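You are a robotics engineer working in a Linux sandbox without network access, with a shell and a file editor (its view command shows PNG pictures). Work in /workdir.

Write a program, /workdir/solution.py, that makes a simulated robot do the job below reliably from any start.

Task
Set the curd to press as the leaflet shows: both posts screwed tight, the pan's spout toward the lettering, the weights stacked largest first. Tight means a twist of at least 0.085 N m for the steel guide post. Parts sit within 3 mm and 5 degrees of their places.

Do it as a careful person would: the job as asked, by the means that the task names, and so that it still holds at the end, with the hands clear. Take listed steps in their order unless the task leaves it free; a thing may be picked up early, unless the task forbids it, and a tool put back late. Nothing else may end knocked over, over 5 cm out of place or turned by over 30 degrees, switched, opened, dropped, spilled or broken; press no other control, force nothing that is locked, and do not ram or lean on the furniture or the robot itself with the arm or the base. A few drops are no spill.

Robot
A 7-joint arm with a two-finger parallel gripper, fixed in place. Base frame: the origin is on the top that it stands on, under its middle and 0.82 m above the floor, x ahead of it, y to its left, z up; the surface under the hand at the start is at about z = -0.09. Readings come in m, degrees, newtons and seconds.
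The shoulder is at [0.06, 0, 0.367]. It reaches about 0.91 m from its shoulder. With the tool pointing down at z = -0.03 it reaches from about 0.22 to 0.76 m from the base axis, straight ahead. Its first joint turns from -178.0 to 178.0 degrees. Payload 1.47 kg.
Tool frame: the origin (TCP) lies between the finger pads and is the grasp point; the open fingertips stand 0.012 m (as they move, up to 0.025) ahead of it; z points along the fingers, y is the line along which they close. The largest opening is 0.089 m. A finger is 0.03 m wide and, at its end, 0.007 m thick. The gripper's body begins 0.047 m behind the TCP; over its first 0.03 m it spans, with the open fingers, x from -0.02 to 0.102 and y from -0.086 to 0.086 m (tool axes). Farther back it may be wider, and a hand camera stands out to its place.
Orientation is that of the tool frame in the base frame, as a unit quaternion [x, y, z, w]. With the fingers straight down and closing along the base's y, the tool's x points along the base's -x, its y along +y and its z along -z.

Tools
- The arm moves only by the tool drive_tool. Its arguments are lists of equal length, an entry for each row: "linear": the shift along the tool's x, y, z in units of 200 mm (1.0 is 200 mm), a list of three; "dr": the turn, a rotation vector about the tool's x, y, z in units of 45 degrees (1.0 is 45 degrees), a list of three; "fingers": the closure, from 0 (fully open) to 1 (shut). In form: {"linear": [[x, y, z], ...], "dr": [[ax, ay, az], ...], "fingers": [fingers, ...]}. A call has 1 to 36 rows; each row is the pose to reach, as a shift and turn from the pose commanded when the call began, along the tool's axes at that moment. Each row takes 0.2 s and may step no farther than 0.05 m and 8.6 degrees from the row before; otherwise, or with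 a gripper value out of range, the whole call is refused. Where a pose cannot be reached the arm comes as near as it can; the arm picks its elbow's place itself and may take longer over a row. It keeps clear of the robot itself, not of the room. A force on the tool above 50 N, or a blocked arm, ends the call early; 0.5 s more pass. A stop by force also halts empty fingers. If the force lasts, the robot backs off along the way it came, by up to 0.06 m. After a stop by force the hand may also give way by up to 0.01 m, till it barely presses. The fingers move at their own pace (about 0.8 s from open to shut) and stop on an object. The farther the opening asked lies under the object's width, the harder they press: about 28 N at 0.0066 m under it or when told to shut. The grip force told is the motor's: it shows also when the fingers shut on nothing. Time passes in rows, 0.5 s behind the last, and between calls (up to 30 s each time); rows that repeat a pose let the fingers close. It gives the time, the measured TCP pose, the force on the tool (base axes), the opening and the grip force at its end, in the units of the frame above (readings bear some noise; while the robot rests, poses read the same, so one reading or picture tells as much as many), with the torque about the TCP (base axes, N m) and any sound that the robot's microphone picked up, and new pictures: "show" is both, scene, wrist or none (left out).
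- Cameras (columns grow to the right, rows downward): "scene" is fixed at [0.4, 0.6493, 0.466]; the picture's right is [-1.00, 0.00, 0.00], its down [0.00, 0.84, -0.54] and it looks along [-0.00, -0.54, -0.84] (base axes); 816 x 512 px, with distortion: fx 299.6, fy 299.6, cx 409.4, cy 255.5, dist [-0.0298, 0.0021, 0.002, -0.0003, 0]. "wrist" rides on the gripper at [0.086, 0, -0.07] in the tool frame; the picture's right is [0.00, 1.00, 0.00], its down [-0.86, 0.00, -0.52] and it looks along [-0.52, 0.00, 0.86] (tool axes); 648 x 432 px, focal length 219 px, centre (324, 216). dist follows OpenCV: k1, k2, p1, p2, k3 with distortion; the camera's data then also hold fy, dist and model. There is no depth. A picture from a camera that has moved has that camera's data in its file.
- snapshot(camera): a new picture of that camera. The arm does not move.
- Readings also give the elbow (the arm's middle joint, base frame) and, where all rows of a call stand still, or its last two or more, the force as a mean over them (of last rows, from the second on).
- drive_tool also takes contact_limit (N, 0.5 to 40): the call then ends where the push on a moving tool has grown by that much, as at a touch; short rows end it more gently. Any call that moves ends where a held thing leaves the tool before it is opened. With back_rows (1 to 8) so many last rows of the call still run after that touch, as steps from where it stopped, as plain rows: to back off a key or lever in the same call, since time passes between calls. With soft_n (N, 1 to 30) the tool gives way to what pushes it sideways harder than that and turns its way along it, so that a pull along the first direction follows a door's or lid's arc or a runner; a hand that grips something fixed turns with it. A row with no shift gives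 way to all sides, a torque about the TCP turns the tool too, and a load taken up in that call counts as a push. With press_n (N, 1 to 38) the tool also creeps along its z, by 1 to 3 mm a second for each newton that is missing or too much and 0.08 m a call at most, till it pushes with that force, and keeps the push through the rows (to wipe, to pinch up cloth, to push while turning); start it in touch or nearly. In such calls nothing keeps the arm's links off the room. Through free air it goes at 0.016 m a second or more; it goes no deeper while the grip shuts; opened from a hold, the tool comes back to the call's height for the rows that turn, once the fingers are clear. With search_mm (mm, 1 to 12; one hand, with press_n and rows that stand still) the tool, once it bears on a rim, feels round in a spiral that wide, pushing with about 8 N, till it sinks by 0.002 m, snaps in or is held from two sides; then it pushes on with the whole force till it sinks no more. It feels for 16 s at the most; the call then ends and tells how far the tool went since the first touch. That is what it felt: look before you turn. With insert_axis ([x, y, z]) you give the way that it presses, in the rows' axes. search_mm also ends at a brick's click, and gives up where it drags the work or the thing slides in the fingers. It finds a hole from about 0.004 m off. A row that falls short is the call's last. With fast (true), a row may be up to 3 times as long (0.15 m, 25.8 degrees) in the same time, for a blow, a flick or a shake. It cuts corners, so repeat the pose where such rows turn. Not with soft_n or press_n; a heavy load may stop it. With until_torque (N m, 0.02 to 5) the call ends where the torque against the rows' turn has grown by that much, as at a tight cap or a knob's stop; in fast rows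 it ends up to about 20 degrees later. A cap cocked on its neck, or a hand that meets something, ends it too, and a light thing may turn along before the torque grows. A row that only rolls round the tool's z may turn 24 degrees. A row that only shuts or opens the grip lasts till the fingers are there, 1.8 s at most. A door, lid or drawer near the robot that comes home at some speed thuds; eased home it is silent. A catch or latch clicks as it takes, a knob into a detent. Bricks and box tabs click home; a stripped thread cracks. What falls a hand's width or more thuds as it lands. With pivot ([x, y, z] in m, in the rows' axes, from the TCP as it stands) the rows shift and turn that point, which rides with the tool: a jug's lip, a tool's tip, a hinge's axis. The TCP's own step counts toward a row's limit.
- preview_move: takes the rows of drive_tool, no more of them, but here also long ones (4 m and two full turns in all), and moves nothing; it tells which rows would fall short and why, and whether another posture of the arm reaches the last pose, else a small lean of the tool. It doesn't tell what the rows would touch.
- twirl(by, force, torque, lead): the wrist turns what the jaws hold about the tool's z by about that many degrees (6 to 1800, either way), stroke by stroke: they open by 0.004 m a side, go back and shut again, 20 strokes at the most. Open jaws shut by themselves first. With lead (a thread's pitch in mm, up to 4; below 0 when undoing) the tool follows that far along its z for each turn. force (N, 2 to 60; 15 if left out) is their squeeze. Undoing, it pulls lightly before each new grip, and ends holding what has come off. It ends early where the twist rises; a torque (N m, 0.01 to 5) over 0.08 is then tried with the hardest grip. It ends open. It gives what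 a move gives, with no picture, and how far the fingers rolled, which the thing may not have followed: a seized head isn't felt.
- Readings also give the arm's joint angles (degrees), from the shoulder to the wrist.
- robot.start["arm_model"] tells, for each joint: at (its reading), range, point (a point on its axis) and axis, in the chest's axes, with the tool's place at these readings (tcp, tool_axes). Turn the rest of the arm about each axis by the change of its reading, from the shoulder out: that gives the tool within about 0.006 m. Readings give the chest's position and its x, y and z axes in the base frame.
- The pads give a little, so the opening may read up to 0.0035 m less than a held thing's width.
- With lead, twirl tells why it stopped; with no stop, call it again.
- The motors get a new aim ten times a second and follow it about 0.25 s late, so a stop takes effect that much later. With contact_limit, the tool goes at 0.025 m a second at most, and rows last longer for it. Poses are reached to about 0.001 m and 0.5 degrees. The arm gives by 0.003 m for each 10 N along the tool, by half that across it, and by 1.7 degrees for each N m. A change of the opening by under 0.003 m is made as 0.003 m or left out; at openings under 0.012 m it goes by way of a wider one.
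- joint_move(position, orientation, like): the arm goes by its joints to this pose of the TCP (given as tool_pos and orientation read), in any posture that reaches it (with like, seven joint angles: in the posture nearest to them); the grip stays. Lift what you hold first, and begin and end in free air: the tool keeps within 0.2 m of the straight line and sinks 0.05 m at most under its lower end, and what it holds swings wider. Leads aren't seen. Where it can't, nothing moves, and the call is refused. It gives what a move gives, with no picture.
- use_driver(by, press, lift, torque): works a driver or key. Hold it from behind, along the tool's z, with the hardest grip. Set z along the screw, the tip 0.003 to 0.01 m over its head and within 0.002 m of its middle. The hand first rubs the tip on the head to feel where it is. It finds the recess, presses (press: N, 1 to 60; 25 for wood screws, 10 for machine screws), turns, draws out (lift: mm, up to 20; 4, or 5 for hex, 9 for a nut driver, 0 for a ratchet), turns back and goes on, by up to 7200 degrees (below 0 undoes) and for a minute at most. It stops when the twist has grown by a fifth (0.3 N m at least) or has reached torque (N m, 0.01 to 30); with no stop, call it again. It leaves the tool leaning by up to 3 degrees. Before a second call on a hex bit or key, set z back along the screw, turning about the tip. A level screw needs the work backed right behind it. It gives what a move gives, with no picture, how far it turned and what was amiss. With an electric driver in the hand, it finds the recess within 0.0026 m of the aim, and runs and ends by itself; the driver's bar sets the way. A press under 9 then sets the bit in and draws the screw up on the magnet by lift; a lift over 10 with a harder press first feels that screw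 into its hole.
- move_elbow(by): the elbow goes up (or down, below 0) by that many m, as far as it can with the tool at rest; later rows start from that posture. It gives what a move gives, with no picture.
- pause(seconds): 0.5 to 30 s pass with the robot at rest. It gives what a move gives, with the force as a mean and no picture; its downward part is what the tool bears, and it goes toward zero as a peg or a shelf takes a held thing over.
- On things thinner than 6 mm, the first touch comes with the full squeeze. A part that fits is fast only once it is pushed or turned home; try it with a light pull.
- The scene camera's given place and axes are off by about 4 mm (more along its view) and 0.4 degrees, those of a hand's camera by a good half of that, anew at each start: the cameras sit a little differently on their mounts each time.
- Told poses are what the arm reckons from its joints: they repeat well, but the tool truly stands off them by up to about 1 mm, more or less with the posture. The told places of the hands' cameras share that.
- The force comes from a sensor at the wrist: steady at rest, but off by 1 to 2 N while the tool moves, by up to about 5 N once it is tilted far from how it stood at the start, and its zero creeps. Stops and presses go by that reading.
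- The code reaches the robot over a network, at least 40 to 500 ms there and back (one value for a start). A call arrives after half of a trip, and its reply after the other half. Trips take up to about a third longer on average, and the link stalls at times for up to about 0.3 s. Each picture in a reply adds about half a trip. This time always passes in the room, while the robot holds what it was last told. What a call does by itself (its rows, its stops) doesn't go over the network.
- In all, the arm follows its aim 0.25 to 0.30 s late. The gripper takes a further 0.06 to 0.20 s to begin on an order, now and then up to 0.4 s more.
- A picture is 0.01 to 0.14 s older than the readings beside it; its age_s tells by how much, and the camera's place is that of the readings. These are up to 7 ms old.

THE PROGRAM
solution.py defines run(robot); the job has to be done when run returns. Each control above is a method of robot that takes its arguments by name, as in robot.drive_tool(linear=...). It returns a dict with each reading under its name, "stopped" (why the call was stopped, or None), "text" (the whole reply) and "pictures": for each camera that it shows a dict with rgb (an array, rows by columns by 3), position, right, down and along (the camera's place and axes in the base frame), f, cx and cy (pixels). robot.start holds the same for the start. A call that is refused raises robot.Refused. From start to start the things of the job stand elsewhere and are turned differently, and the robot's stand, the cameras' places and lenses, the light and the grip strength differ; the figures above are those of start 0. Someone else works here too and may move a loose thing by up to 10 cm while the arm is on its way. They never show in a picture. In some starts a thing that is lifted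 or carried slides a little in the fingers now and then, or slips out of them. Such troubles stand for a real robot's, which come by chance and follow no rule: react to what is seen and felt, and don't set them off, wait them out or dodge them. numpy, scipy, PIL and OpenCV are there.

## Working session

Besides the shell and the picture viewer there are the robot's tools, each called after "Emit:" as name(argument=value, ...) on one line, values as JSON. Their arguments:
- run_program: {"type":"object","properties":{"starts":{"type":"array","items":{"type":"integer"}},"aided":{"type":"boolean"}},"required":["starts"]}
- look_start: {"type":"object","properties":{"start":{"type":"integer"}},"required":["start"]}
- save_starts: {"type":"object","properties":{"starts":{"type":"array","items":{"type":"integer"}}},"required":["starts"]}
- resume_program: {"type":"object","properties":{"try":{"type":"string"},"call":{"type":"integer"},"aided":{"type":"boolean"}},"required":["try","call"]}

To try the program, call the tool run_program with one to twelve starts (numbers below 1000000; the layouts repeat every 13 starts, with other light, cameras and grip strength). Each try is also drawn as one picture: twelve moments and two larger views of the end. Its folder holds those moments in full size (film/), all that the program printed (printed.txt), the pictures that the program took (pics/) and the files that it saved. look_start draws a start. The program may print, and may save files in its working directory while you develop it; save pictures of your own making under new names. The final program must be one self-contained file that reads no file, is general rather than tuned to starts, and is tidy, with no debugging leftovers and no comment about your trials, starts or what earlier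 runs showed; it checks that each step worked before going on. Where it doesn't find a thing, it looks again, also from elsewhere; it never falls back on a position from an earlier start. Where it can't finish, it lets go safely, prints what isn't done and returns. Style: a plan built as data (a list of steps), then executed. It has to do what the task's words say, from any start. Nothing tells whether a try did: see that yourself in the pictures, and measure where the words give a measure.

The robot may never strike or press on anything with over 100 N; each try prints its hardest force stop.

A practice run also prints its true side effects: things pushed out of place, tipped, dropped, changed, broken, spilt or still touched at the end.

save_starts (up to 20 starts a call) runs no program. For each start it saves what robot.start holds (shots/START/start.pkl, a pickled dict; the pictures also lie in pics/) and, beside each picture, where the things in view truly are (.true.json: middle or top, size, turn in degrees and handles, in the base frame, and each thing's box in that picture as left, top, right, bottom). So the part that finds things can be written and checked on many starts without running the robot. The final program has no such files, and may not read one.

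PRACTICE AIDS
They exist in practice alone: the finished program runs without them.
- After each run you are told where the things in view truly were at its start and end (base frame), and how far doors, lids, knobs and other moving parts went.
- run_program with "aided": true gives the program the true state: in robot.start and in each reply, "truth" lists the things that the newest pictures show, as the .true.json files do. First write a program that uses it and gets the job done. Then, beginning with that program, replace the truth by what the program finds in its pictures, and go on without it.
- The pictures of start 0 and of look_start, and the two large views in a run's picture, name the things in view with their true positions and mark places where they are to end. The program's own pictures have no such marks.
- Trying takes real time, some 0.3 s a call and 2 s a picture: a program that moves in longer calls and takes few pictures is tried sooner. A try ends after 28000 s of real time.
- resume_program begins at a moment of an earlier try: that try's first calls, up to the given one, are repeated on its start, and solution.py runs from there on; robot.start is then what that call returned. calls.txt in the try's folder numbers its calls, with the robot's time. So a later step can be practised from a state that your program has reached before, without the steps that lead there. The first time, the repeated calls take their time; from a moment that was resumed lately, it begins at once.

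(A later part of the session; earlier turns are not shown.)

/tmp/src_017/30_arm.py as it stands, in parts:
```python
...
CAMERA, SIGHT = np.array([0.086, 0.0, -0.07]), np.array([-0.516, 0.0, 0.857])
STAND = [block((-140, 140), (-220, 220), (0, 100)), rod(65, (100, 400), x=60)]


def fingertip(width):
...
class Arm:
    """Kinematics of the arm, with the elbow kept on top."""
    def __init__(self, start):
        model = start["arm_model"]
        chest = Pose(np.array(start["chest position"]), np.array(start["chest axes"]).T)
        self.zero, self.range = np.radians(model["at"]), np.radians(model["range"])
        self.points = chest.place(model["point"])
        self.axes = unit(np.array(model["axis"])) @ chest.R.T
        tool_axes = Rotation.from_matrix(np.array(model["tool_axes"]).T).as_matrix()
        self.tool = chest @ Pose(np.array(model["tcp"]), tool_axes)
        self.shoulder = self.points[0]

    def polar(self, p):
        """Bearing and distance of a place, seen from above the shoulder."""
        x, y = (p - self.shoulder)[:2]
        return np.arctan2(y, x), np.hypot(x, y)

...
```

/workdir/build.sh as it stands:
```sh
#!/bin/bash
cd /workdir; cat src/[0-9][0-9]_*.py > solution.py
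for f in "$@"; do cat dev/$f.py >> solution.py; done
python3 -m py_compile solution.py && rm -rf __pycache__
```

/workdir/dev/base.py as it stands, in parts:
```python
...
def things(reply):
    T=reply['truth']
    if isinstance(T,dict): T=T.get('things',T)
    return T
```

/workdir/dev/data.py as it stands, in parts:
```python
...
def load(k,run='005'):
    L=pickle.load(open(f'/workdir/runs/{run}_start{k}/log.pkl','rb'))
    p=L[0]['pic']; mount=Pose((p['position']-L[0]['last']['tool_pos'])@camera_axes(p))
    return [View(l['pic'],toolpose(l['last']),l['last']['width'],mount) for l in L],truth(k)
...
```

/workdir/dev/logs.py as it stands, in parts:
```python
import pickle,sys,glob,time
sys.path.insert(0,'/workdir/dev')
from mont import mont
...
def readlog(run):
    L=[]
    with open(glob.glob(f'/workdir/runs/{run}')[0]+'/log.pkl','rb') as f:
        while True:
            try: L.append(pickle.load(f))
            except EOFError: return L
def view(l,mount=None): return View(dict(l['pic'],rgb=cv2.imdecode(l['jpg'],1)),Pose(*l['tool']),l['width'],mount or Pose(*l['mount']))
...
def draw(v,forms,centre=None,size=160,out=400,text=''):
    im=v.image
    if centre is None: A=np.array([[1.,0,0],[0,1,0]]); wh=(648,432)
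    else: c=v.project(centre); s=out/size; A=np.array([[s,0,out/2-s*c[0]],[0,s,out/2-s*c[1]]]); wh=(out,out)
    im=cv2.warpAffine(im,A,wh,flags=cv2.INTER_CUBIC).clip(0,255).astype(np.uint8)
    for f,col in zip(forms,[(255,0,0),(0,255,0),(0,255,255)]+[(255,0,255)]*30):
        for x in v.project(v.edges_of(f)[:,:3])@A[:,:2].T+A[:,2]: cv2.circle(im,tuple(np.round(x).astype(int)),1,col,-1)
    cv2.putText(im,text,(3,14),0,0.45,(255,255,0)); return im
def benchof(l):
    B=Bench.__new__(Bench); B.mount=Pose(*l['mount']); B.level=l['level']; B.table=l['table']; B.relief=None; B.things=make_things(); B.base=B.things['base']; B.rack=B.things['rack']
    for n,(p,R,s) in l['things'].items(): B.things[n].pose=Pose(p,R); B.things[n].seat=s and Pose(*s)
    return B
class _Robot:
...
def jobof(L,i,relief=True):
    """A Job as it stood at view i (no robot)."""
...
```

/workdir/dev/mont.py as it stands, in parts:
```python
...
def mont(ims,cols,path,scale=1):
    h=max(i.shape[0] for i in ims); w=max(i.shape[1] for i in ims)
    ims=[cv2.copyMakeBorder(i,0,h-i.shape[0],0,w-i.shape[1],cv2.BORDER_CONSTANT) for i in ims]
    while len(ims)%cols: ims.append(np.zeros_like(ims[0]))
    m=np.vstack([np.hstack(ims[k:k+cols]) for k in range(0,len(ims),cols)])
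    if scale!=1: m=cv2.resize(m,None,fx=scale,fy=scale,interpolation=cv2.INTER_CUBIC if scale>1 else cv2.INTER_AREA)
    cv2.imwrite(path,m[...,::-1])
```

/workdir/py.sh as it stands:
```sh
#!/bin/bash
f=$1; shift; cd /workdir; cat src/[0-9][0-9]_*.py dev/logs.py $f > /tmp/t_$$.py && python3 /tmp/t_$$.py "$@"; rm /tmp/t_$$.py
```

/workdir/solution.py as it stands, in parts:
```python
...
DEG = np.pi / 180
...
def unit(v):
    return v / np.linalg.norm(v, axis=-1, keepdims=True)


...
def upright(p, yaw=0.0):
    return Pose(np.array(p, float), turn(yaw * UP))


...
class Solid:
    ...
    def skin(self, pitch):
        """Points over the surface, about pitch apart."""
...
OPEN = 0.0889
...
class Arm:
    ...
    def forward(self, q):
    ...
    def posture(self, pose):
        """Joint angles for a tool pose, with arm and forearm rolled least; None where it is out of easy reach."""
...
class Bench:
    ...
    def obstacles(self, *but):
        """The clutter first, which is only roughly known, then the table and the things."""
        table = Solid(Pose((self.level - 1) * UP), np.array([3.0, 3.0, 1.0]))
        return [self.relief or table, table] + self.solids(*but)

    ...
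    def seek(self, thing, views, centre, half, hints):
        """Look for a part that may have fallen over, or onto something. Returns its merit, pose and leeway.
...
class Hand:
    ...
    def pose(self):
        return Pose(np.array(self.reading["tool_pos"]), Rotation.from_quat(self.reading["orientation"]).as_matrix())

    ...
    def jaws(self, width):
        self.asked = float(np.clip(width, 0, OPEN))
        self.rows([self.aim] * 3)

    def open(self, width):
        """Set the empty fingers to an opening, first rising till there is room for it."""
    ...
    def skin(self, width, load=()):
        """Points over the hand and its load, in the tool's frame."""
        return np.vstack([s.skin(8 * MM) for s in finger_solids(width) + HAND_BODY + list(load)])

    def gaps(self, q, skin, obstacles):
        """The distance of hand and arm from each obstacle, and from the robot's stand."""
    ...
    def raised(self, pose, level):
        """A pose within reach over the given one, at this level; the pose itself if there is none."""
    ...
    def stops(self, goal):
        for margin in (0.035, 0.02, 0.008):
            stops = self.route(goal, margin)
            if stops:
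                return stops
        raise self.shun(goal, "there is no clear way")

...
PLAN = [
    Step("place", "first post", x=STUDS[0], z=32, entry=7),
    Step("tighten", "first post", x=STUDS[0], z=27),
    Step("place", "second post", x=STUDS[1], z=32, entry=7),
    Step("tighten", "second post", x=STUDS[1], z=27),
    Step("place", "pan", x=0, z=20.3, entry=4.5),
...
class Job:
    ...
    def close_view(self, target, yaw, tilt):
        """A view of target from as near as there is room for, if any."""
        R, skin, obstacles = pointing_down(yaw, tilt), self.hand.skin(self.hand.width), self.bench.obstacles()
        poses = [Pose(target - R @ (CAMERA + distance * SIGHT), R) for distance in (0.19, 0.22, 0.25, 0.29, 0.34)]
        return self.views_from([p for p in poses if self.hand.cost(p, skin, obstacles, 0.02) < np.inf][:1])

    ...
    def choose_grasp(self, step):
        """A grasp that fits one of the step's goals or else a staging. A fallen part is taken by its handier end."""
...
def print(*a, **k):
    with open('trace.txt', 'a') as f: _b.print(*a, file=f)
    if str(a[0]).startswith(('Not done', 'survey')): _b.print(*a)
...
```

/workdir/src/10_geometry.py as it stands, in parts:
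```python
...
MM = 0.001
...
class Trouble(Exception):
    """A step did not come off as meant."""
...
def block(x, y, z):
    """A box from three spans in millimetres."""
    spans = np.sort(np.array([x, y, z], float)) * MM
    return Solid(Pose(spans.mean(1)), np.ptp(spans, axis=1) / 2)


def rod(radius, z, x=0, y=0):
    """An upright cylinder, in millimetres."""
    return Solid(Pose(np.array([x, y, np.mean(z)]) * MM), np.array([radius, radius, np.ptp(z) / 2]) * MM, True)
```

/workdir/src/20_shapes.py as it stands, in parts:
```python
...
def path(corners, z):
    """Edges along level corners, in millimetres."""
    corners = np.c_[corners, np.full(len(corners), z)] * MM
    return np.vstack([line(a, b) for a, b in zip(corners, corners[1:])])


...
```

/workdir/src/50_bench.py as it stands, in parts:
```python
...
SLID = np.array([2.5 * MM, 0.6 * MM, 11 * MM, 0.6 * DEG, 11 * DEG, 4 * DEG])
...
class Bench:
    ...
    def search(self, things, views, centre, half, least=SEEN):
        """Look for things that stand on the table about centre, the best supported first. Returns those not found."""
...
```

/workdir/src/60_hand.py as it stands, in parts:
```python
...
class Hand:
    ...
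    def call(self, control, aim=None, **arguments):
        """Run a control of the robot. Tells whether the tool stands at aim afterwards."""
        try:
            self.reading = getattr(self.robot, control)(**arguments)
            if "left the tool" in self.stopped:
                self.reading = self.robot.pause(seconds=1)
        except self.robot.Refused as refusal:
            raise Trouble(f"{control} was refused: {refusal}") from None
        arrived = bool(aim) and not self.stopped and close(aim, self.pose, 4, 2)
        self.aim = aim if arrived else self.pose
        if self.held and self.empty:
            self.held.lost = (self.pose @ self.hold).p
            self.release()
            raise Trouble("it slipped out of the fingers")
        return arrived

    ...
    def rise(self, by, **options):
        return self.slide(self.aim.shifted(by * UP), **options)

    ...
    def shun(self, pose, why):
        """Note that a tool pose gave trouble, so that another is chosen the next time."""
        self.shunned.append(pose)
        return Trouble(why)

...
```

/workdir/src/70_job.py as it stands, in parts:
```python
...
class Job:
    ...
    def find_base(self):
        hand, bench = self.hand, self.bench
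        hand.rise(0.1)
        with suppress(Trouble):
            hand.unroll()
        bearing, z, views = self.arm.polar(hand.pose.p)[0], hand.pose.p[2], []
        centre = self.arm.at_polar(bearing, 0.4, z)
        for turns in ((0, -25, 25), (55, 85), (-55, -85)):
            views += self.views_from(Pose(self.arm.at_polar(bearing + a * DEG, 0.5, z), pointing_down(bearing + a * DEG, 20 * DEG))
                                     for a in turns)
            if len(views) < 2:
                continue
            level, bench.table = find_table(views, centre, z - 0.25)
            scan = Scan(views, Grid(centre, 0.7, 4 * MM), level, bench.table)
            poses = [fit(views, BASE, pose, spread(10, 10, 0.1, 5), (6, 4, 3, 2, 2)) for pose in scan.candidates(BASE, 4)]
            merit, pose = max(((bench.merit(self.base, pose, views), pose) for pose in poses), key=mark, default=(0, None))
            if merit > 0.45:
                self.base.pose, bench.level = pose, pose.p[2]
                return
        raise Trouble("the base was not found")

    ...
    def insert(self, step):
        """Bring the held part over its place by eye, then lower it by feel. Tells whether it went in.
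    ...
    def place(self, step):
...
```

View /tmp/v1.png

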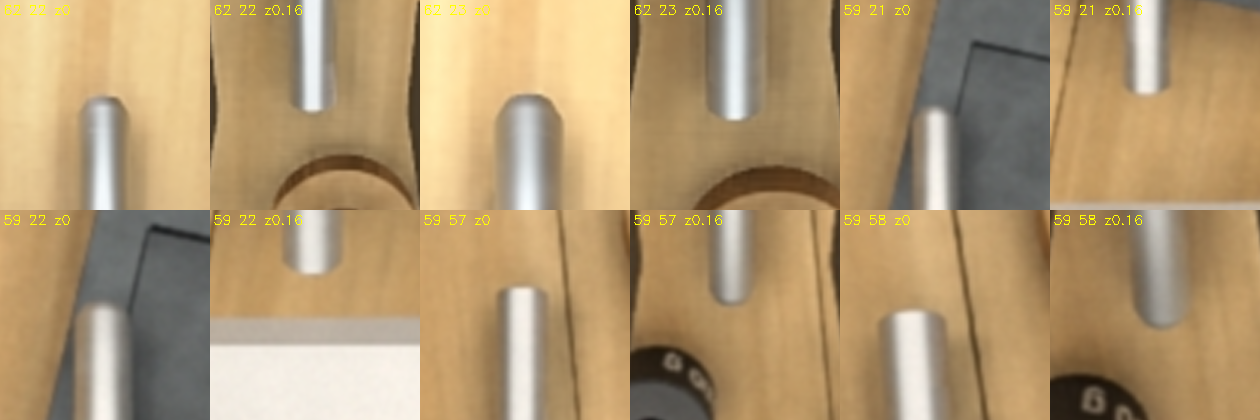

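```bash
cd /workdir && cat > dev/brief.sh <<'EOF'
#!/bin/bash
# brief.sh RUN FROMPATTERN NTH LINES : condensed trace from the nth match on
awk -v n=${3:-1} "/$2/{c++} c>=n" /workdir/runs/$1/trace.txt | grep -vE "^   view|follow_press|overview|/(lower|align|carry) p.* g [0-9.]* *$|back_off|keys" | sed 's/  */ /g; s/ miss \[[^]]*\]//; s/ \[[0-9.]*s\]$//; s/ F \[[^]]*\]\(.*g [0-9.]* *\)$/\1/' | cut -c1-${5:-125} | awk '{k=$1" "$2; if(!(k==p && k ~ /in_fingers/ && $0 !~ /SLID/)) print; p=k}' | head -${4:-40}
EOF
chmod +x dev/brief.sh; dev/brief.sh 024_start59 INJECT 1 42; echo; dev/brief.sh 024_start66 INJECT 1 24
```

```text
INJECT drop of second post from 77 mm at 0.09 m/s
 TROUBLE in drive_tool insert/carry: it slipped out of the fingers
place second post: it slipped out of the fingers
 attempt: place second post try 1 NOT DONE t=460
 462.2 drive place/find_again p [331.2 437.6 179.8] w 88.8 g 0.1 
 search: rack 0.78
 seek: second post 4 views 0.63 at [530. 238.6 -65.1] leeway 3 err [ 2.3 -1.8 -2.1] lean 0.7/0
 choose_grasp: second post r 0.527 tilt 0 at [ -0. 0. 142.] yaw -57
 484.8 drive take/reach_for p [275.4 537.8 241. ] w 37.2 g 0.0 
 487.6 joint take/reach_for p [528.2 240. 167.3] w 37.2 g 0.0 
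 sight: second post True 0.66 err [ 0. -0.5 -0.9] lean 1.3/0
 491.9 drive take/reach_for p [526.3 240.8 118. ] w 37.2 g 0.0 
 sight: second post True 0.73 err [ 0.3 -0.6 -0.2] lean 1.1/0
 494.8 drive take/reach_for p [526.4 241. 78.9] w 37.2 g 0.0 
 496.4 drive place/take p [526.5 241. 78.8] w 16.0 g 27.6 
 497.8 drive place/take p [524.6 238.3 78.9] F [1.8, -2.0, 0.8] w 16.0 g 27.8 NOT OK stopped in row 4: the force on the tool 
 498.9 drive place/take p [524.8 238.4 78.9] w 16.0 g 27.6 
 500.9 drive place/take p [524.7 238.3 78.8] w 28.4 g 0.1 
place second post: it does not come up
 attempt: place second post try 2 NOT DONE t=504
 choose_grasp: second post r 0.526 tilt 0 at [ -0. 0. 142.] yaw -57
 506.4 drive take/reach_for p [525.6 241.5 129.3] w 37.2 g 0.1 
 507.7 drive take/reach_for p [525.3 241.4 169.3] w 37.2 g 0.1 
 sight: second post True 0.74 err [ 0.8 -0.5 0.3] lean 1.3/0
 511.1 drive take/reach_for p [524. 238.3 119.7] w 37.2 g 0.1 
 sight: second post True 0.76 err [ 1.6 -0.4 0.9] lean 1.2/0
 514.0 drive take/reach_for p [524.3 238.2 80.5] w 37.2 g 0.1 
 515.7 drive place/take p [524.3 238.2 80.5] w 16.0 g 27.9 
 517.0 drive place/take p [523.2 236.1 80.2] F [-2.7, -4.4, 0.5] w 16.0 g 27.8 NOT OK stopped in row 3: the force on the tool
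 517.8 drive place/take p [523.7 236.6 80.4] w 16.0 g 27.8 
 520.1 drive place/take p [523.2 236.1 80.1] w 28.4 g 0.2 
place second post: it does not come up
 attempt: place second post try 3 NOT DONE t=523
 choose_grasp: second post r 0.525 tilt 0 at [ 0. -0. 142.] yaw 48
 525.5 drive take/reach_for p [526.3 240.2 130.4] w 37.2 g 0.1 
 526.7 drive take/reach_for p [527.2 241.9 155.6] w 37.2 g 0.1 
 529.6 joint take/reach_for p [525.9 238.1 169.6] w 37.2 g 0.1 
 sight: second post True 0.64 err [1.4 2.5 2. ] lean 1.4/0
 533.1 drive take/reach_for p [523.3 237.5 121. ] w 37.2 g 0.1 
 sight: second post True 0.63 err [0.8 2.6 1.5] lean 1.2/0
 536.2 drive take/reach_for p [523.6 237.4 81. ] w 37.2 g 0.1 
 537.8 drive place/take p [523.2 237.5 81. ] w 16.0 g 27.8 

INJECT drop of second post from 79 mm at 0.06 m/s
 TROUBLE in drive_tool insert/carry: it slipped out of the fingers
place second post: it slipped out of the fingers
 attempt: place second post try 1 NOT DONE t=237
 238.8 drive place/find_again p [388.1 340.8 181. ] w 88.7 g 0.0 
 search: rack 0.71
 seek: second post 4 views 0.45 at [401. 223.9 -79.7] leeway 0 err [-15.8 28.9 -11.7] lean 90.0/79
 choose_grasp: second post r 0.408 tilt 68 at [ 0. 21.5 96.7] yaw -98
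 269.9 drive take/reach_for p [383.8 481.3 241.5] w 36.4 g 0.0 
 273.5 joint take/reach_for p [359.6 310.8 31.9] w 36.4 g 0.2 
 sight: second post True 0.44 err [-15.2 27.3 -12.9] lean 90.0/79
 277.4 drive take/reach_for p [358.2 309.1 -19. ] w 36.4 g 0.1 
 sight: second post True 0.41 err [-11.2 21.7 -12.3] lean 89.9/79
 280.5 drive take/reach_for p [362.5 303.3 -58.6] w 36.4 g 0.1 
 282.1 drive place/take p [362.4 303.1 -58.9] w 16.0 g 28.5 
 284.9 drive place/take p [361.5 303.1 -13.3] w 16.0 g 28.2 
 in_fingers: second post 0.56 hold [81.5 1.4 56.1] [-53.1 -0.8] err [-12.5 20.6 -11.8] lean 89.9/80
 in_fingers: second post 0.66 hold [76.5 2.7 68.6] [-53.9 -1.5] err [-12.7 20.6 -28.6] lean 88.0/80 SLID
 307.7 drive insert/lower p [460.7 272.3 44.2] F [-1.8, 1.0, -1.0] w 16.0 g 28.3 NOT OK stopped in row 6: the force on the to
 312.1 drive insert/lower p [461. 272.2 34.1] F [-0.8, 0.9, -2.9] w 16.0 g 27.9 NOT OK stopped in row 13: the force on the to
 lower: False above 15.7
 in_fingers: second post 0.35 hold [76.5 1.9 68.8] [-53.9 -1.1] err [ 1.9 -29.2 24.9] lean 0.4/169
 in_fingers: second post 0.44 hold [85.7 2.2 73.6] [-53.6 -1. ] err [ 1.8 -29.7 14.8] lean 1.2/169 SLID
 in_fingers: second post 0.52 hold [116. 2.5 10.6] [-54.3 -2.7] err [ -1. -10.7 -10.2] lean 38.7/168 SLID
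```

```bash
cd /workdir && dev/brief.sh 024_start61 INJECT 1 16;  dev/brief.sh 024_start65 INJECT 1 12; grep -B4 -A2 "refused" runs/024_start59/trace.txt | head -12 | cut -c1-140; grep -m3 -B1 -A1 -n "refus" runs/024_start59/calls.txt | cut -c1-400; head -5 runs/024_start59/calls.txt | cut -c1-400
```

```text
INJECT drop of pan from 220 mm at 0.06 m/s
 TROUBLE in drive_tool insert/carry: it slipped out of the fingers
place pan: it slipped out of the fingers
 attempt: place pan try 1 NOT DONE t=431
 433.6 drive place/find_again p [511.4 256. 214.9] w 88.8 g 0.1 
 seek: pan 4 views 0.45 at [728.7 246.4 -88.9] leeway 0 err [ 60. 45.7 -217.9] lean 0.0/1 yaw 93.4
 choose_grasp: pan r 0.713 tilt 0 at [ 27. -46.6 32.5] yaw 35
 469.5 drive take/reach_for p [493.2 385.5 242.6] w 24.0 g 0.1 
 472.6 joint take/reach_for p [674.1 251.3 33.6] w 24.0 g 0.0 
 search: pan MISSING
place pan: it is not where it was
 attempt: place pan try 2 NOT DONE t=478
 480.0 drive place/find_again p [675. 250.5 83.7] w 88.8 g 0.0 
 seek: pan 4 views 0.40 at [729.3 245.9 -87.2] leeway 0
 choose_grasp: pan r 0.713 tilt 0 at [ 27. -46.6 32.5] yaw 35
 521.8 drive take/reach_for p [561.1 291.8 242.1] w 23.5 g 0.0 
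INJECT drop of curd from 221 mm at 0.05 m/s
 TROUBLE in drive_tool insert/carry: it slipped out of the fingers
place curd: it slipped out of the fingers
 attempt: place curd try 1 NOT DONE t=498
 500.1 drive place/find_again p [441.8 421.4 215.9] w 88.8 g 0.0 
 seek: curd 4 views 0.53 at [412.2 440.5 -65.8] leeway 0 err [ 0.4 0.2 -1.8] lean 90.0/90
 choose_grasp: curd r 0.564 tilt 36 at [ 0. 7.3 36. ] yaw -59
 535.5 drive take/reach_for p [368.9 491.1 240.4] w 72.0 g 0.0 
 538.3 joint take/reach_for p [345.1 453.9 206.5] w 72.0 g 0.1 
 TROUBLE in joint_move take/reach_for: joint_move was refused: it found no way there; nothing moved
place curd: joint_move was refused: it found no way there; nothing moved
 attempt: place curd try 2 NOT DONE t=542
      4.7 joint find_base/views_from p [ 37.4 500.2 337.1] miss [-0.5  0.7  0. ] F [0.1, -0.3, 0.2] w 88.8 g 0.0   
   view 0
      7.1 joint find_base/views_from p [250.1 462.5 337.7] miss [-1.   0.4  0.6] F [0.2, -0.3, 0.2] w 88.8 g 0.1   
   view 1
   TROUBLE in joint_move find_base/views_from: joint_move was refused: it found no way there; nothing moved
     11.4 joint overview/views_from p [639.3  17.9 234.7] miss [-0.5  0.4 -0. ] F [0.0, 0.2, -0.1] w 88.8 g 0.1   
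   view 2
1 2.0 s drive_tool
2 4.7 s joint_move
3 4.8 s snapshot
4 7.1 s joint_move
5 7.2 s snapshot
```

```bash
cd /workdir && grep -E "seated|attempt|twirl|follow_press" runs/024_start59/trace.txt | awk '/seated|attempt|twirl/{print p; print} {p=$0}' | sed 's/  */ /g' | cut -c1-170 | uniq | head -16; cat > /tmp/v2.py <<'EOF'
ims=[]
for run,pat in [('024_start59',2),('024_start66',1),('024_start61',1)]:
    L=readlog(run)
    idx=[i for i,l in enumerate(L) if l['lost'] and 'overview' in l['where']]
    groups=np.split(idx,np.where(np.diff(idx)>1)[0]+1)
    g=groups[pat-1]
    nxt=g[-1]+1
    for i in (g[1],nxt):
        l=L[i]; v=view(l); B=benchof(L[nxt])
        ims.append(draw(v,[t.form for n,t in B.things.items() if t.pose and (n in l['lost'] or n in L[g[0]]['lost'] or n=='first post')],text=f'{run[-2:]} {i}'))
mont(ims,2,'/tmp/v1.png')
EOF
./py.sh /tmp/v2.py
```

```text
 89.4 drive attempt/back_off p [402.8 390.8 179.6] miss [-0.7 0.6 -0.1] F [0.1, 0.0, -0.3] w 28.0 g 0.0 
 attempt: place first post try 1 NOT DONE t=89 [1.4s]
 follow_press: 0.77 err [ 0.4 0.5 -0.2] lean 0.0/0 yaw -0.5 [0.0s]
 attempt: place first post try 2 NOT DONE t=278 [81.0s]
 follow_press: 0.80 err [-0.2 -0.2 -0.4] lean 0.0/0 yaw -0.5 [0.0s]
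 320.8 drive attempt/place p [543.5 222.4 39.8] miss [-0.4 0.1 0.1] F [0.8, -0.9, -0.1] w 28.4 g 0.0 
 follow_press: 0.83 err [-0.2 -0.4 -0.2] lean 0.0/0 yaw 0.4 [0.0s]
 seated: first post True seat [-0.5 -0.1 0. ] 0.68 err [ 0.6 -0.5 0.3] lean 0.0/0 [0.0s]
 attempt: place first post try 3 done t=323 [5.4s]
 324.7 drive attempt/tighten p [543.5 222.6 152.5] miss [-0.4 0.3 0.2] F [0.8, -1.0, -0.4] w 28.4 g 0.1 
 326.0 drive attempt/tighten p [543.1 223.3 184.9] miss [-0.4 0.7 0.6] F [0.7, -0.9, 0.0] w 28.4 g 0.1 
 327.4 joint attempt/tighten p [520.1 232.7 183.8] miss [-0.6 0.1 -0.5] F [0.3, -1.1, -0.2] w 28.4 g 0.0 
 328.8 joint attempt/tighten p [525.8 241. 184.9] miss [-0.8 0.6 0.6] F [0.0, -0.9, 0.1] w 28.4 g 0.1 
 331.5 drive attempt/tighten p [526. 240.8 134.4] miss [-0.6 0.4 0.1] F [-0.1, -0.9, -0.1] w 28.4 g 0.1 
 334.8 drive attempt/tighten p [526.2 240.4 84.3] miss [-0.4 -0. -0. ] F [-0.1, -0.8, 0.4] w 28.4 g 0.1 
```

View /tmp/v1.png

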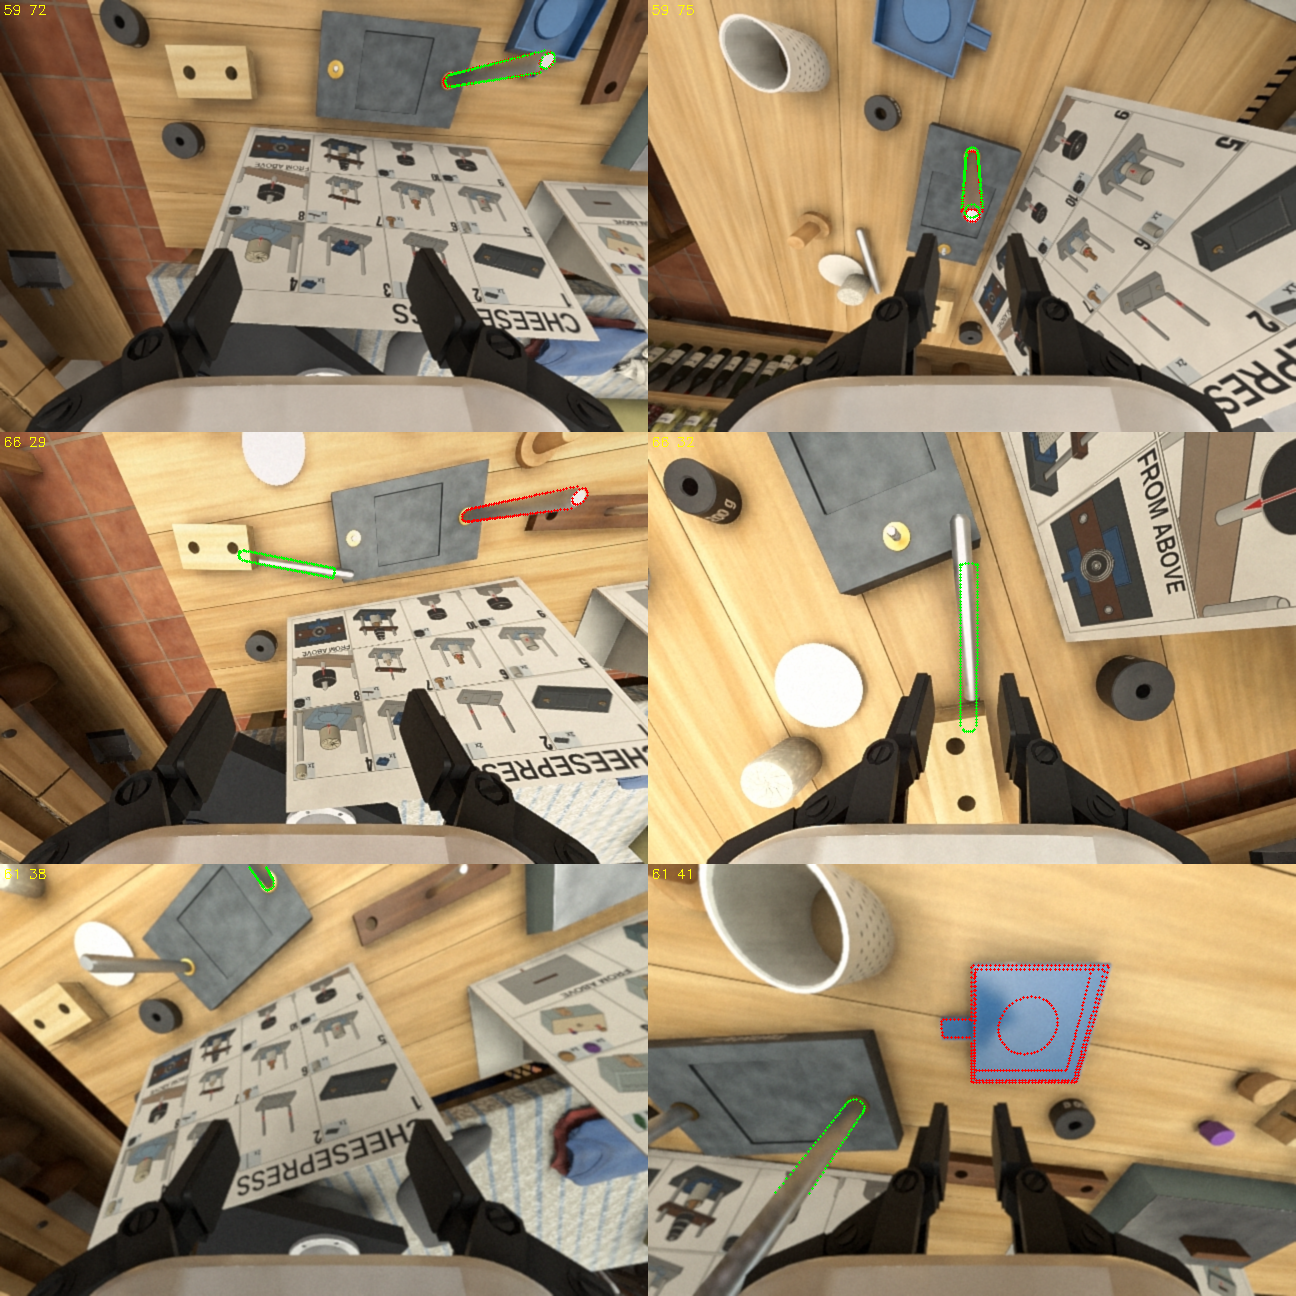

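```bash
cd /workdir
grep -n "" runs/024_start62/calls.txt | sed -n 48,62p; cp solution.py /tmp/solution_inject.py; ./build.sh; cat >> solution.py <<'EOF'

import pickle
def run(robot):
    st = pickle.load(open('/workdir/shots/62/start.pkl', 'rb'))
    now = robot.start
    class R:
        start = st; Refused = robot.Refused
        def __getattr__(self, k): return getattr(robot, k)
    job = Job(R()); h = job.hand; h.reading = robot.pause(seconds=0.5); h.aim = h.pose; job.bench.level = -0.09
    t = [t for t in robot.snapshot(camera='scene')['truth'] if 'post' in t['name'] and t.get('tilt', 0) > 45]
    print(t)
    mid = np.array([0.243, 0.443, -0.082]) if not t else np.array(t[0]['centre'])
    d = unit(mid - (0.1893, 0.5026, -0.082)); yaw = np.arctan2(d[1], d[0])
    job.things['first post'].pose = upright([0.147, 0.414, -0.082])
    job.things['leaflet'].pose = upright([0.298, 0.112, -0.09], 134 * DEG)
    h.jaws(OPEN)
    for s in (1, -1):
        for tilt in (0, -15):
            print(len(job.close_view(mid + s * 0.08 * d, yaw + (s < 0) * np.pi, tilt * DEG)), h.pose.p)
EOF
```

```text
48:48 106.1 s joint_move
49:49 106.5 s snapshot
50:50 108.3 s joint_move
51:51 108.7 s snapshot
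52:52 110.5 s joint_move
53:53 110.9 s snapshot
54:54 112.7 s joint_move
55:55 113.1 s snapshot
56:56 132.9 s drive_tool
57:57 136.0 s joint_move
58:58 136.4 s snapshot
59:59 140.1 s drive_tool
60:60 140.4 s snapshot
61:61 143.7 s drive_tool
62:62 145.8 s drive_tool
```

Emit:
resume_program(try="024_start62", call=54, aided=true)

```text
start 62: the program ran to its end; ended at 132 s after 13 calls; force stops 0; side effects: none; picture: runs/025_start62/film.png
truly, at the start (base frame, m): cheese press base middle [0.516, 0.288, -0.07], turned 134.0 degrees; blue whey pan middle [0.713, 0.185, -0.079], turned 106.0 degrees; wrapped curd middle [0.267, 0.562, -0.07], turned 39.0 degrees; perforated cheese hoop middle [0.671, 0.447, -0.055], turned -159.0 degrees; wooden follower middle [0.351, 0.373, -0.062], turned -118.0 degrees; pressing bar middle [0.643, 0.034, -0.04], turned 141.0 degrees; large iron weight middle [0.565, 0.494, -0.076], turned 46.0 degrees; medium iron weight middle [0.462, 0.605, -0.079], turned 117.0 degrees; small iron weight middle [0.746, 0.031, -0.079], turned -43.0 degrees; steel guide post middle [0.205, 0.4, -0.002], turned 166.0 degrees; steel guide post middle [0.147, 0.414, -0.002], turned 166.0 degrees; leaflet middle [0.298, 0.112, 0.043], turned 134.0 degrees; drilled post rest middle [0.176, 0.407, -0.072], turned 166.0 degrees; curd stand middle [0.416, 0.465, -0.087], turned 135.0 degrees
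truly, at the end (base frame, m): cheese press base middle [0.516, 0.288, -0.07], turned 134.0 degrees; blue whey pan middle [0.713, 0.185, -0.079], turned 106.0 degrees; wrapped curd middle [0.267, 0.562, -0.07], turned 39.0 degrees; perforated cheese hoop middle [0.671, 0.447, -0.055], turned -159.0 degrees; wooden follower middle [0.351, 0.373, -0.062], turned -118.0 degrees; pressing bar middle [0.643, 0.034, -0.04], turned 141.0 degrees; large iron weight middle [0.565, 0.494, -0.076], turned 46.0 degrees; medium iron weight middle [0.462, 0.605, -0.079], turned 117.0 degrees; small iron weight middle [0.746, 0.031, -0.079], turned -43.0 degrees; steel guide post middle [0.248, 0.451, -0.082], turned -132.0 degrees; steel guide post middle [0.147, 0.414, -0.002], turned 166.0 degrees; drilled post rest middle [0.176, 0.407, -0.072], turned 166.0 degrees; curd stand middle [0.416, 0.465, -0.087], turned 135.0 degrees; leaflet middle [0.298, 0.112, 0.043], turned 134.0 degrees
[{'name': 'steel guide post', 'centre': [0.248, 0.451, -0.082], 'size': [0.016, 0.016, 0.16], 'yaw': -132.0, 'tilt': 90, 'foot_top_z': [-0.092, -0.072]}]
1 [0.3167 0.3904 0.0106]
1 [0.3346 0.3745 0.0043]
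1 [0.1674 0.5221 0.036 ]
1 [0.1616 0.5278 0.0043]
```

```bash
cd /workdir && ls runs/025_start62/pics | tail -12; python3 - <<'EOF'
import cv2,glob,numpy as np
fs=sorted(glob.glob('/workdir/runs/025_start62/pics/*wrist.png'))[-4:]
ims=[cv2.resize(cv2.imread(f)[216-50:216+50,324-50:324+50],None,fx=3,fy=3,interpolation=cv2.INTER_CUBIC) for f in fs]
cv2.imwrite('/tmp/v1.png',np.hstack(ims))
EOF
```

```text
073_scene.json
073_scene.png
076_wrist.json
076_wrist.png
079_wrist.json
079_wrist.png
084_wrist.json
084_wrist.png
086_wrist.json
086_wrist.png
```

View /tmp/v1.png

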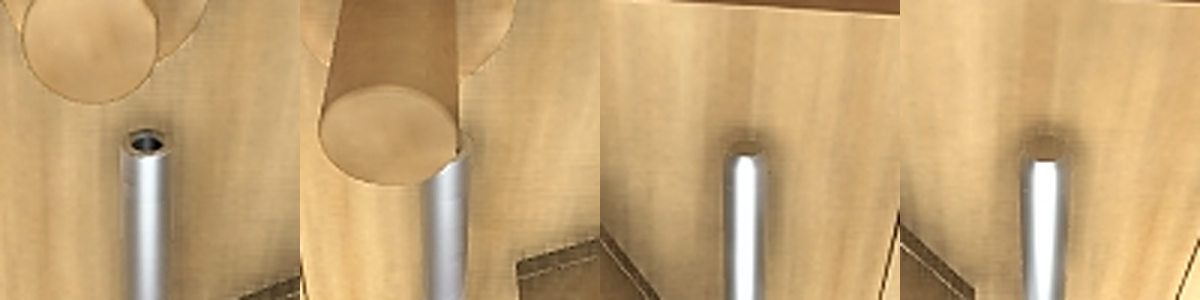

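```bash
cd /workdir && cp /tmp/solution_inject.py solution.py; cat > /tmp/v3.py <<'EOF'
L=readlog('024_start65'); i=len(L)-1
print(L[i]['where'],len(L))
J=jobof(L,i); t=J.things['curd']
V=[view(l) for l in L[-4:]]
m,pose,lee=J.bench.seek(t,V,t.lost,0.28,[]); t.pose,t.leeway,t.lost=pose,lee,None
step=[s for s in PLAN if s.part=='curd'][0]
g=J.choose_grasp(step); H=J.hand
H.reading['width']=0.072
goal=H.raised(t.pose@g,(t.pose@g).p[2]+0.09)
t0=time.time(); st=H.stops(goal); print(time.time()-t0)
for s in st: print(s.p*1000, J.arm.posture(s)/DEG)
t0=time.time(); q=J.arm.posture(goal); t1=time.time(); sk=H.skin(0.07); ob=J.bench.obstacles(); t2=time.time(); H.gaps(q,sk,ob); t3=time.time(); J.arm.forward(q); t4=time.time()
print('posture',t1-t0,'gaps',t3-t2,'fwd',t4-t3,len(sk),len(ob))
print(J.arm.range/DEG)
EOF
./py.sh /tmp/v3.py; grep -h -o "refused.*" runs/0*/trace.txt | sort | uniq -c; grep -l "refused" runs/0*/trace.txt
```

```text
overview/views_from 51
0.4326629638671875
[345.38 454.22 206.49] [ 76.78  16.09 -14.57 122.93 -30.23  32.53  62.09]
[376.56 445.34 206.49] [119.81  36.08 -54.94 121.53 -46.3   34.64 119.68]
[376.56 445.34  31.49] [122.09  74.51 -53.17 115.26  -6.31  15.81 108.78]
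posture 0.0014226436614990234 gaps 0.002507925033569336 fwd 0.00011658668518066406 2772 34
[[-175.  175.]
 [-116.  118.]
 [-175.  175.]
 [  -3.  181.]
 [-175.  175.]
 [ -95.  178.]
 [-175.  175.]]
     42 refused: it found no way there; nothing moved
runs/015_start31/trace.txt
runs/018_start57/trace.txt
runs/024_start58/trace.txt
runs/024_start59/trace.txt
runs/024_start60/trace.txt
runs/024_start61/trace.txt
runs/024_start65/trace.txt
```

```bash
cd /workdir && cat > /tmp/v4.py <<'EOF'
import re
arm=Arm(_Robot.start)
B=[]
for f in sorted(glob.glob('runs/0[12]*/trace.txt')):
    for line in open(f):
        m=re.search(r'joint \S+ p \[([^\]]*)\]',line)
        if m:
            p=np.array(m[1].split(),float)/1000; b,r=arm.polar(p); B.append((b/DEG,r,p[2],f[5:16]))
B.sort()
for b in B[:4]+B[-12:]: print(b)
EOF
./py.sh /tmp/v4.py; for r in 015_start31 018_start57 024_start58 024_start60; do grep -B2 -m1 "refused" runs/$r/trace.txt | grep -v "^   view" | cut -c1-110; done; python3 -c "
import json;print(open('/workdir/start0/pics/000_scene.json').read()[:600])"
```

```text
(np.float64(-78.03576247334256), np.float64(0.4997561105179205), np.float64(0.2832), '017_start42')
(np.float64(-78.03509421759286), np.float64(0.4992462418486493), np.float64(0.4091), '012_start19')
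(np.float64(-68.86459256659046), np.float64(0.5000370486273992), np.float64(0.3115), '024_start60')
(np.float64(-67.64729768984041), np.float64(0.4998592801979373), np.float64(0.3013), '012_start16')
(np.float64(112.5316728901288), np.float64(0.49974674586234175), np.float64(0.2607), '013_start23')
(np.float64(113.16999755484858), np.float64(0.49992304407778604), np.float64(0.2708), '017_start37')
(np.float64(113.1880485120168), np.float64(0.49955533227061044), np.float64(0.2709), '018_start37')
(np.float64(113.71579012198664), np.float64(0.3796617573577829), np.float64(0.3545), '024_start58')
(np.float64(113.81852618448458), np.float64(0.3798523528951742), np.float64(0.3543), '024_start58')
(np.float64(113.85990999571949), np.float64(0.3799736043464072), np.float64(0.3545), '024_start58')
(np.float64(113.89044391550992), np.float64(0.3795163896329116), np.float64(0.3545), '024_start58')
(np.float64(113.89813066034563), np.float64(0.3796483241106169), np.float64(0.3548), '024_start58')
(np.float64(113.93641685850191), np.float64(0.37932321310460293), np.float64(0.3542), '024_start58')
(np.float64(113.9747368964765), np.float64(0.37998315752148804), np.float64(0.3543), '024_start58')
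(np.float64(113.99313088384932), np.float64(0.3797090596759577), np.float64(0.3532), '024_start58')
(np.float64(115.77541967955372), np.float64(0.3796756773879517), np.float64(0.2645), '015_start31')
    182.7 drive overview/views_from p [-104.6  341.9  239.8] miss [ 0.5 -0.2 -0.3] F [0.2, -0.3, 0.1] w 88.9 g
   TROUBLE in joint_move overview/views_from: joint_move was refused: it found no way there; nothing moved
      7.1 joint find_base/views_from p [277.9 450.3 266.4] miss [ 1.2 -0.5  0.3] F [-0.3, -0.1, 0.0] w 88.9 g 
   TROUBLE in joint_move find_base/views_from: joint_move was refused: it found no way there; nothing moved
    705.4 drive overview/views_from p [-93.5 347.5 329.6] miss [ 0.4 -0.  -0.1] F [0.2, 0.5, 0.3] w 88.8 g 0.1
   TROUBLE in joint_move overview/views_from: joint_move was refused: it found no way there; nothing moved
    895.5 drive overview/views_from p [435.  -48.2 266.1] miss [-0.7  1.   0.2] F [-0.6, -0.1, -0.5] w 88.3 g 
    898.4 joint overview/views_from p [264.3 319.5 266.1] miss [ 0.5 -0.6  0.4] F [-0.7, -0.4, -0.6] w 88.3 g 
   TROUBLE in joint_move overview/views_from: joint_move was refused: it found no way there; nothing moved
{"position": [0.4, 0.6493, 0.466], "right": [-1.0, 0.002, 0.0], "down": [0.0017, 0.8399, -0.5427], "along": [-0.0011, -0.5427, -0.8399], "f": 299.6, "cx": 409.4, "cy": 255.5, "fy": 299.6, "dist": [-0.0298, 0.0021, 0.002, -0.0003, 0], "model": "radial", "age_s": 0.043}
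```

View /workdir/runs/024_start65/film.png

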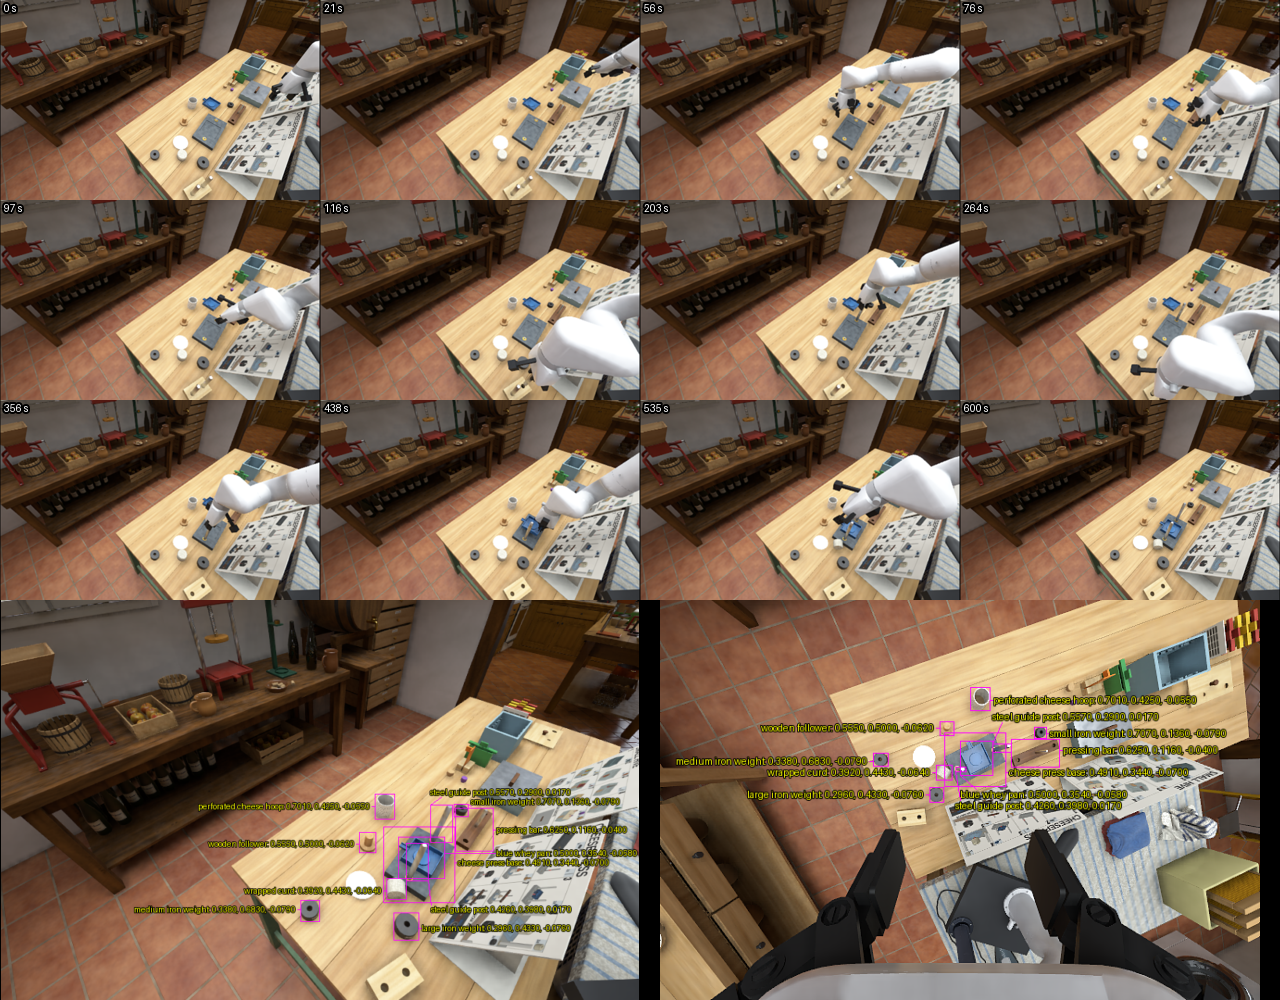

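```bash
cd /workdir && cat > /tmp/e3.py <<'EOF'
import sys; sys.path.insert(0,'/workdir/dev'); from ed import sub
sub('30_arm.py','''STAND = [block((-140, 140), (-220, 220), (0, 100)), rod(65, (100, 400), x=60)]
''','''STAND = [block((-140, 140), (-220, 220), (0, 100)), rod(65, (100, 400), x=60)]
MAST = 115 * DEG  # where the mast on the stand bars the first joint
''')
sub('30_arm.py','''        self.points = chest.place(model["point"])
''','''        self.range[0, 1] = MAST
        self.points = chest.place(model["point"])
''')
sub('60_hand.py','''            raise Trouble(f"{control} was refused: {refusal}") from None''','''            raise self.shun(aim or self.pose, f"{control} was refused: {refusal}") from None''')
sub('70_job.py','''        with suppress(Trouble):
            self.hand.rise(0.05, step=5 * MM, contact_limit=12)''','''        with suppress(Trouble):
            if self.hand.pose.p[2] < self.bench.level + 0.35:
                self.hand.rise(0.05, step=5 * MM, contact_limit=12)''')
EOF
python3 /tmp/e3.py; cat dev/t_seek.py; cat > dev/t_post.py <<'EOF'
# all seeks of a post: result vs truth
cases=[]
for d in sorted(glob.glob('runs/01[345]_*')+glob.glob('runs/02[4-9]_*')+glob.glob('runs/03*')):
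    try: txt=open(d+'/trace.txt').read()
    except OSError: continue
    if 'post: it slipped' not in txt: continue
    L=readlog(d[5:]); idx=[i for i,l in enumerate(L) if 'overview' in l['where'] and i>15]
    for g in np.split(idx,np.where(np.diff(idx)>1)[0]+1):
        lost=[n for n in L[g[0]].get('lost',{}) if 'post' in n]
        lying=[t for i in g[:4] for t in L[i]['truth'] if 'post' in t['name'] and t['tilt']>20]
        if lying: print(d[5:],g[0],len(g),lost,lying[-1]['centre'],lying[-1]['tilt'])
EOF
./py.sh dev/t_post.py
```

```text
# replay every find_again of the given runs
def episodes(run):
    L=readlog(run); first=[i for i,l in enumerate(L) if 'overview' in l['where']][:6]
    k=[i for i,l in enumerate(L) if 'reach_for' in l['where']][0]; m=Pose(*L[k]['mount']); B0=benchof(L[k])
    old=[view(L[i],m).without(s for t in B0.things.values() if t.grip for s in t.form.solids) for i in first]
    i=k
    while i<len(L):
        j=i
        while j<len(L) and 'overview' in L[j]['where']: j+=1
        if j>i and L[i].get('lost',1): yield L,list(range(i,j)),old
        i=j+1
def truth_of(L,ids,name,B):
    c={tuple(t['centre']):t for i in ids for t in L[i]['truth'] if t['name']==NAMES[name]}.values()
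    if 'post' in name:
        o=[t for t in B.all_of(POST) if t.name!=name][0].pose.place([0,0,.08]); c=[t for t in c if np.linalg.norm(t['centre']-o)>0.01]
    return list(c)[-1] if c else None
def middle(th,P): return P.place([0,-0.013 if th.name=='pan' else 0,th.shape.edges[:,2].max()/2])
if __name__=='__main__' and sys.argv[1:]:
  for pat in sys.argv[1:]:
    for d in sorted(glob.glob('/workdir/runs/'+pat)):
      run=d.split('/')[-1]
      for L,ids,old in episodes(run):
        B=benchof(L[ids[0]]); B.first_views=old
        lost=L[ids[0]].get('lost') or {'first post':L[ids[0]-1]['tool'][0]}
        for n,p in lost.items(): B.things[n].lost=p
        name=list(lost)[-1] if 'now' not in L[ids[0]] else L[ids[0]]['now']; th=B.things[name]; T=truth_of(L,ids[:4],name,B); t0=time.time()
        e,P,lw=B.seek(th,[view(L[i]) for i in ids[:4]],th.lost,0.28,B.rack_holes() if th.shape is POST else [])
        err=np.linalg.norm(middle(th,P)-T['centre'])/MM if T else -1
        print(run,ids[0],name,'%.2f'%e,'err %.0f'%err,'lean %.0f/%s'%(P.lean/DEG,T and T['tilt']),'h',T and round((T['foot_top_z'][0]-B.level)/MM),'lw %.0f'%(lw[4]/DEG),'dist %.0f'%(np.hypot(*(th.lost-T['centre'])[:2])/MM if T else -1),'%.0fs'%(time.time()-t0),'' if 0<=err<6 else '<<<<',flush=True)
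013_start28 18 4 [] [0.758, 0.116, -0.082] 90
014_start29 18 28 [] [0.531, -0.022, -0.054] 90
014_start36 18 28 [] [0.451, 0.427, -0.082] 90
015_start29 18 12 ['first post'] [0.488, -0.017, -0.082] 90
015_start31 18 65 ['first post'] [0.207, 0.263, -0.082] 90
015_start36 18 28 ['first post'] [0.471, 0.41, -0.082] 90
024_start59 17 4 ['first post'] [0.454, 0.373, -0.057] 90
024_start59 71 4 ['second post'] [0.443, 0.519, -0.082] 90
024_start62 18 4 ['first post'] [0.248, 0.451, -0.082] 90
024_start66 28 4 ['second post'] [0.382, 0.267, -0.068] 79
```

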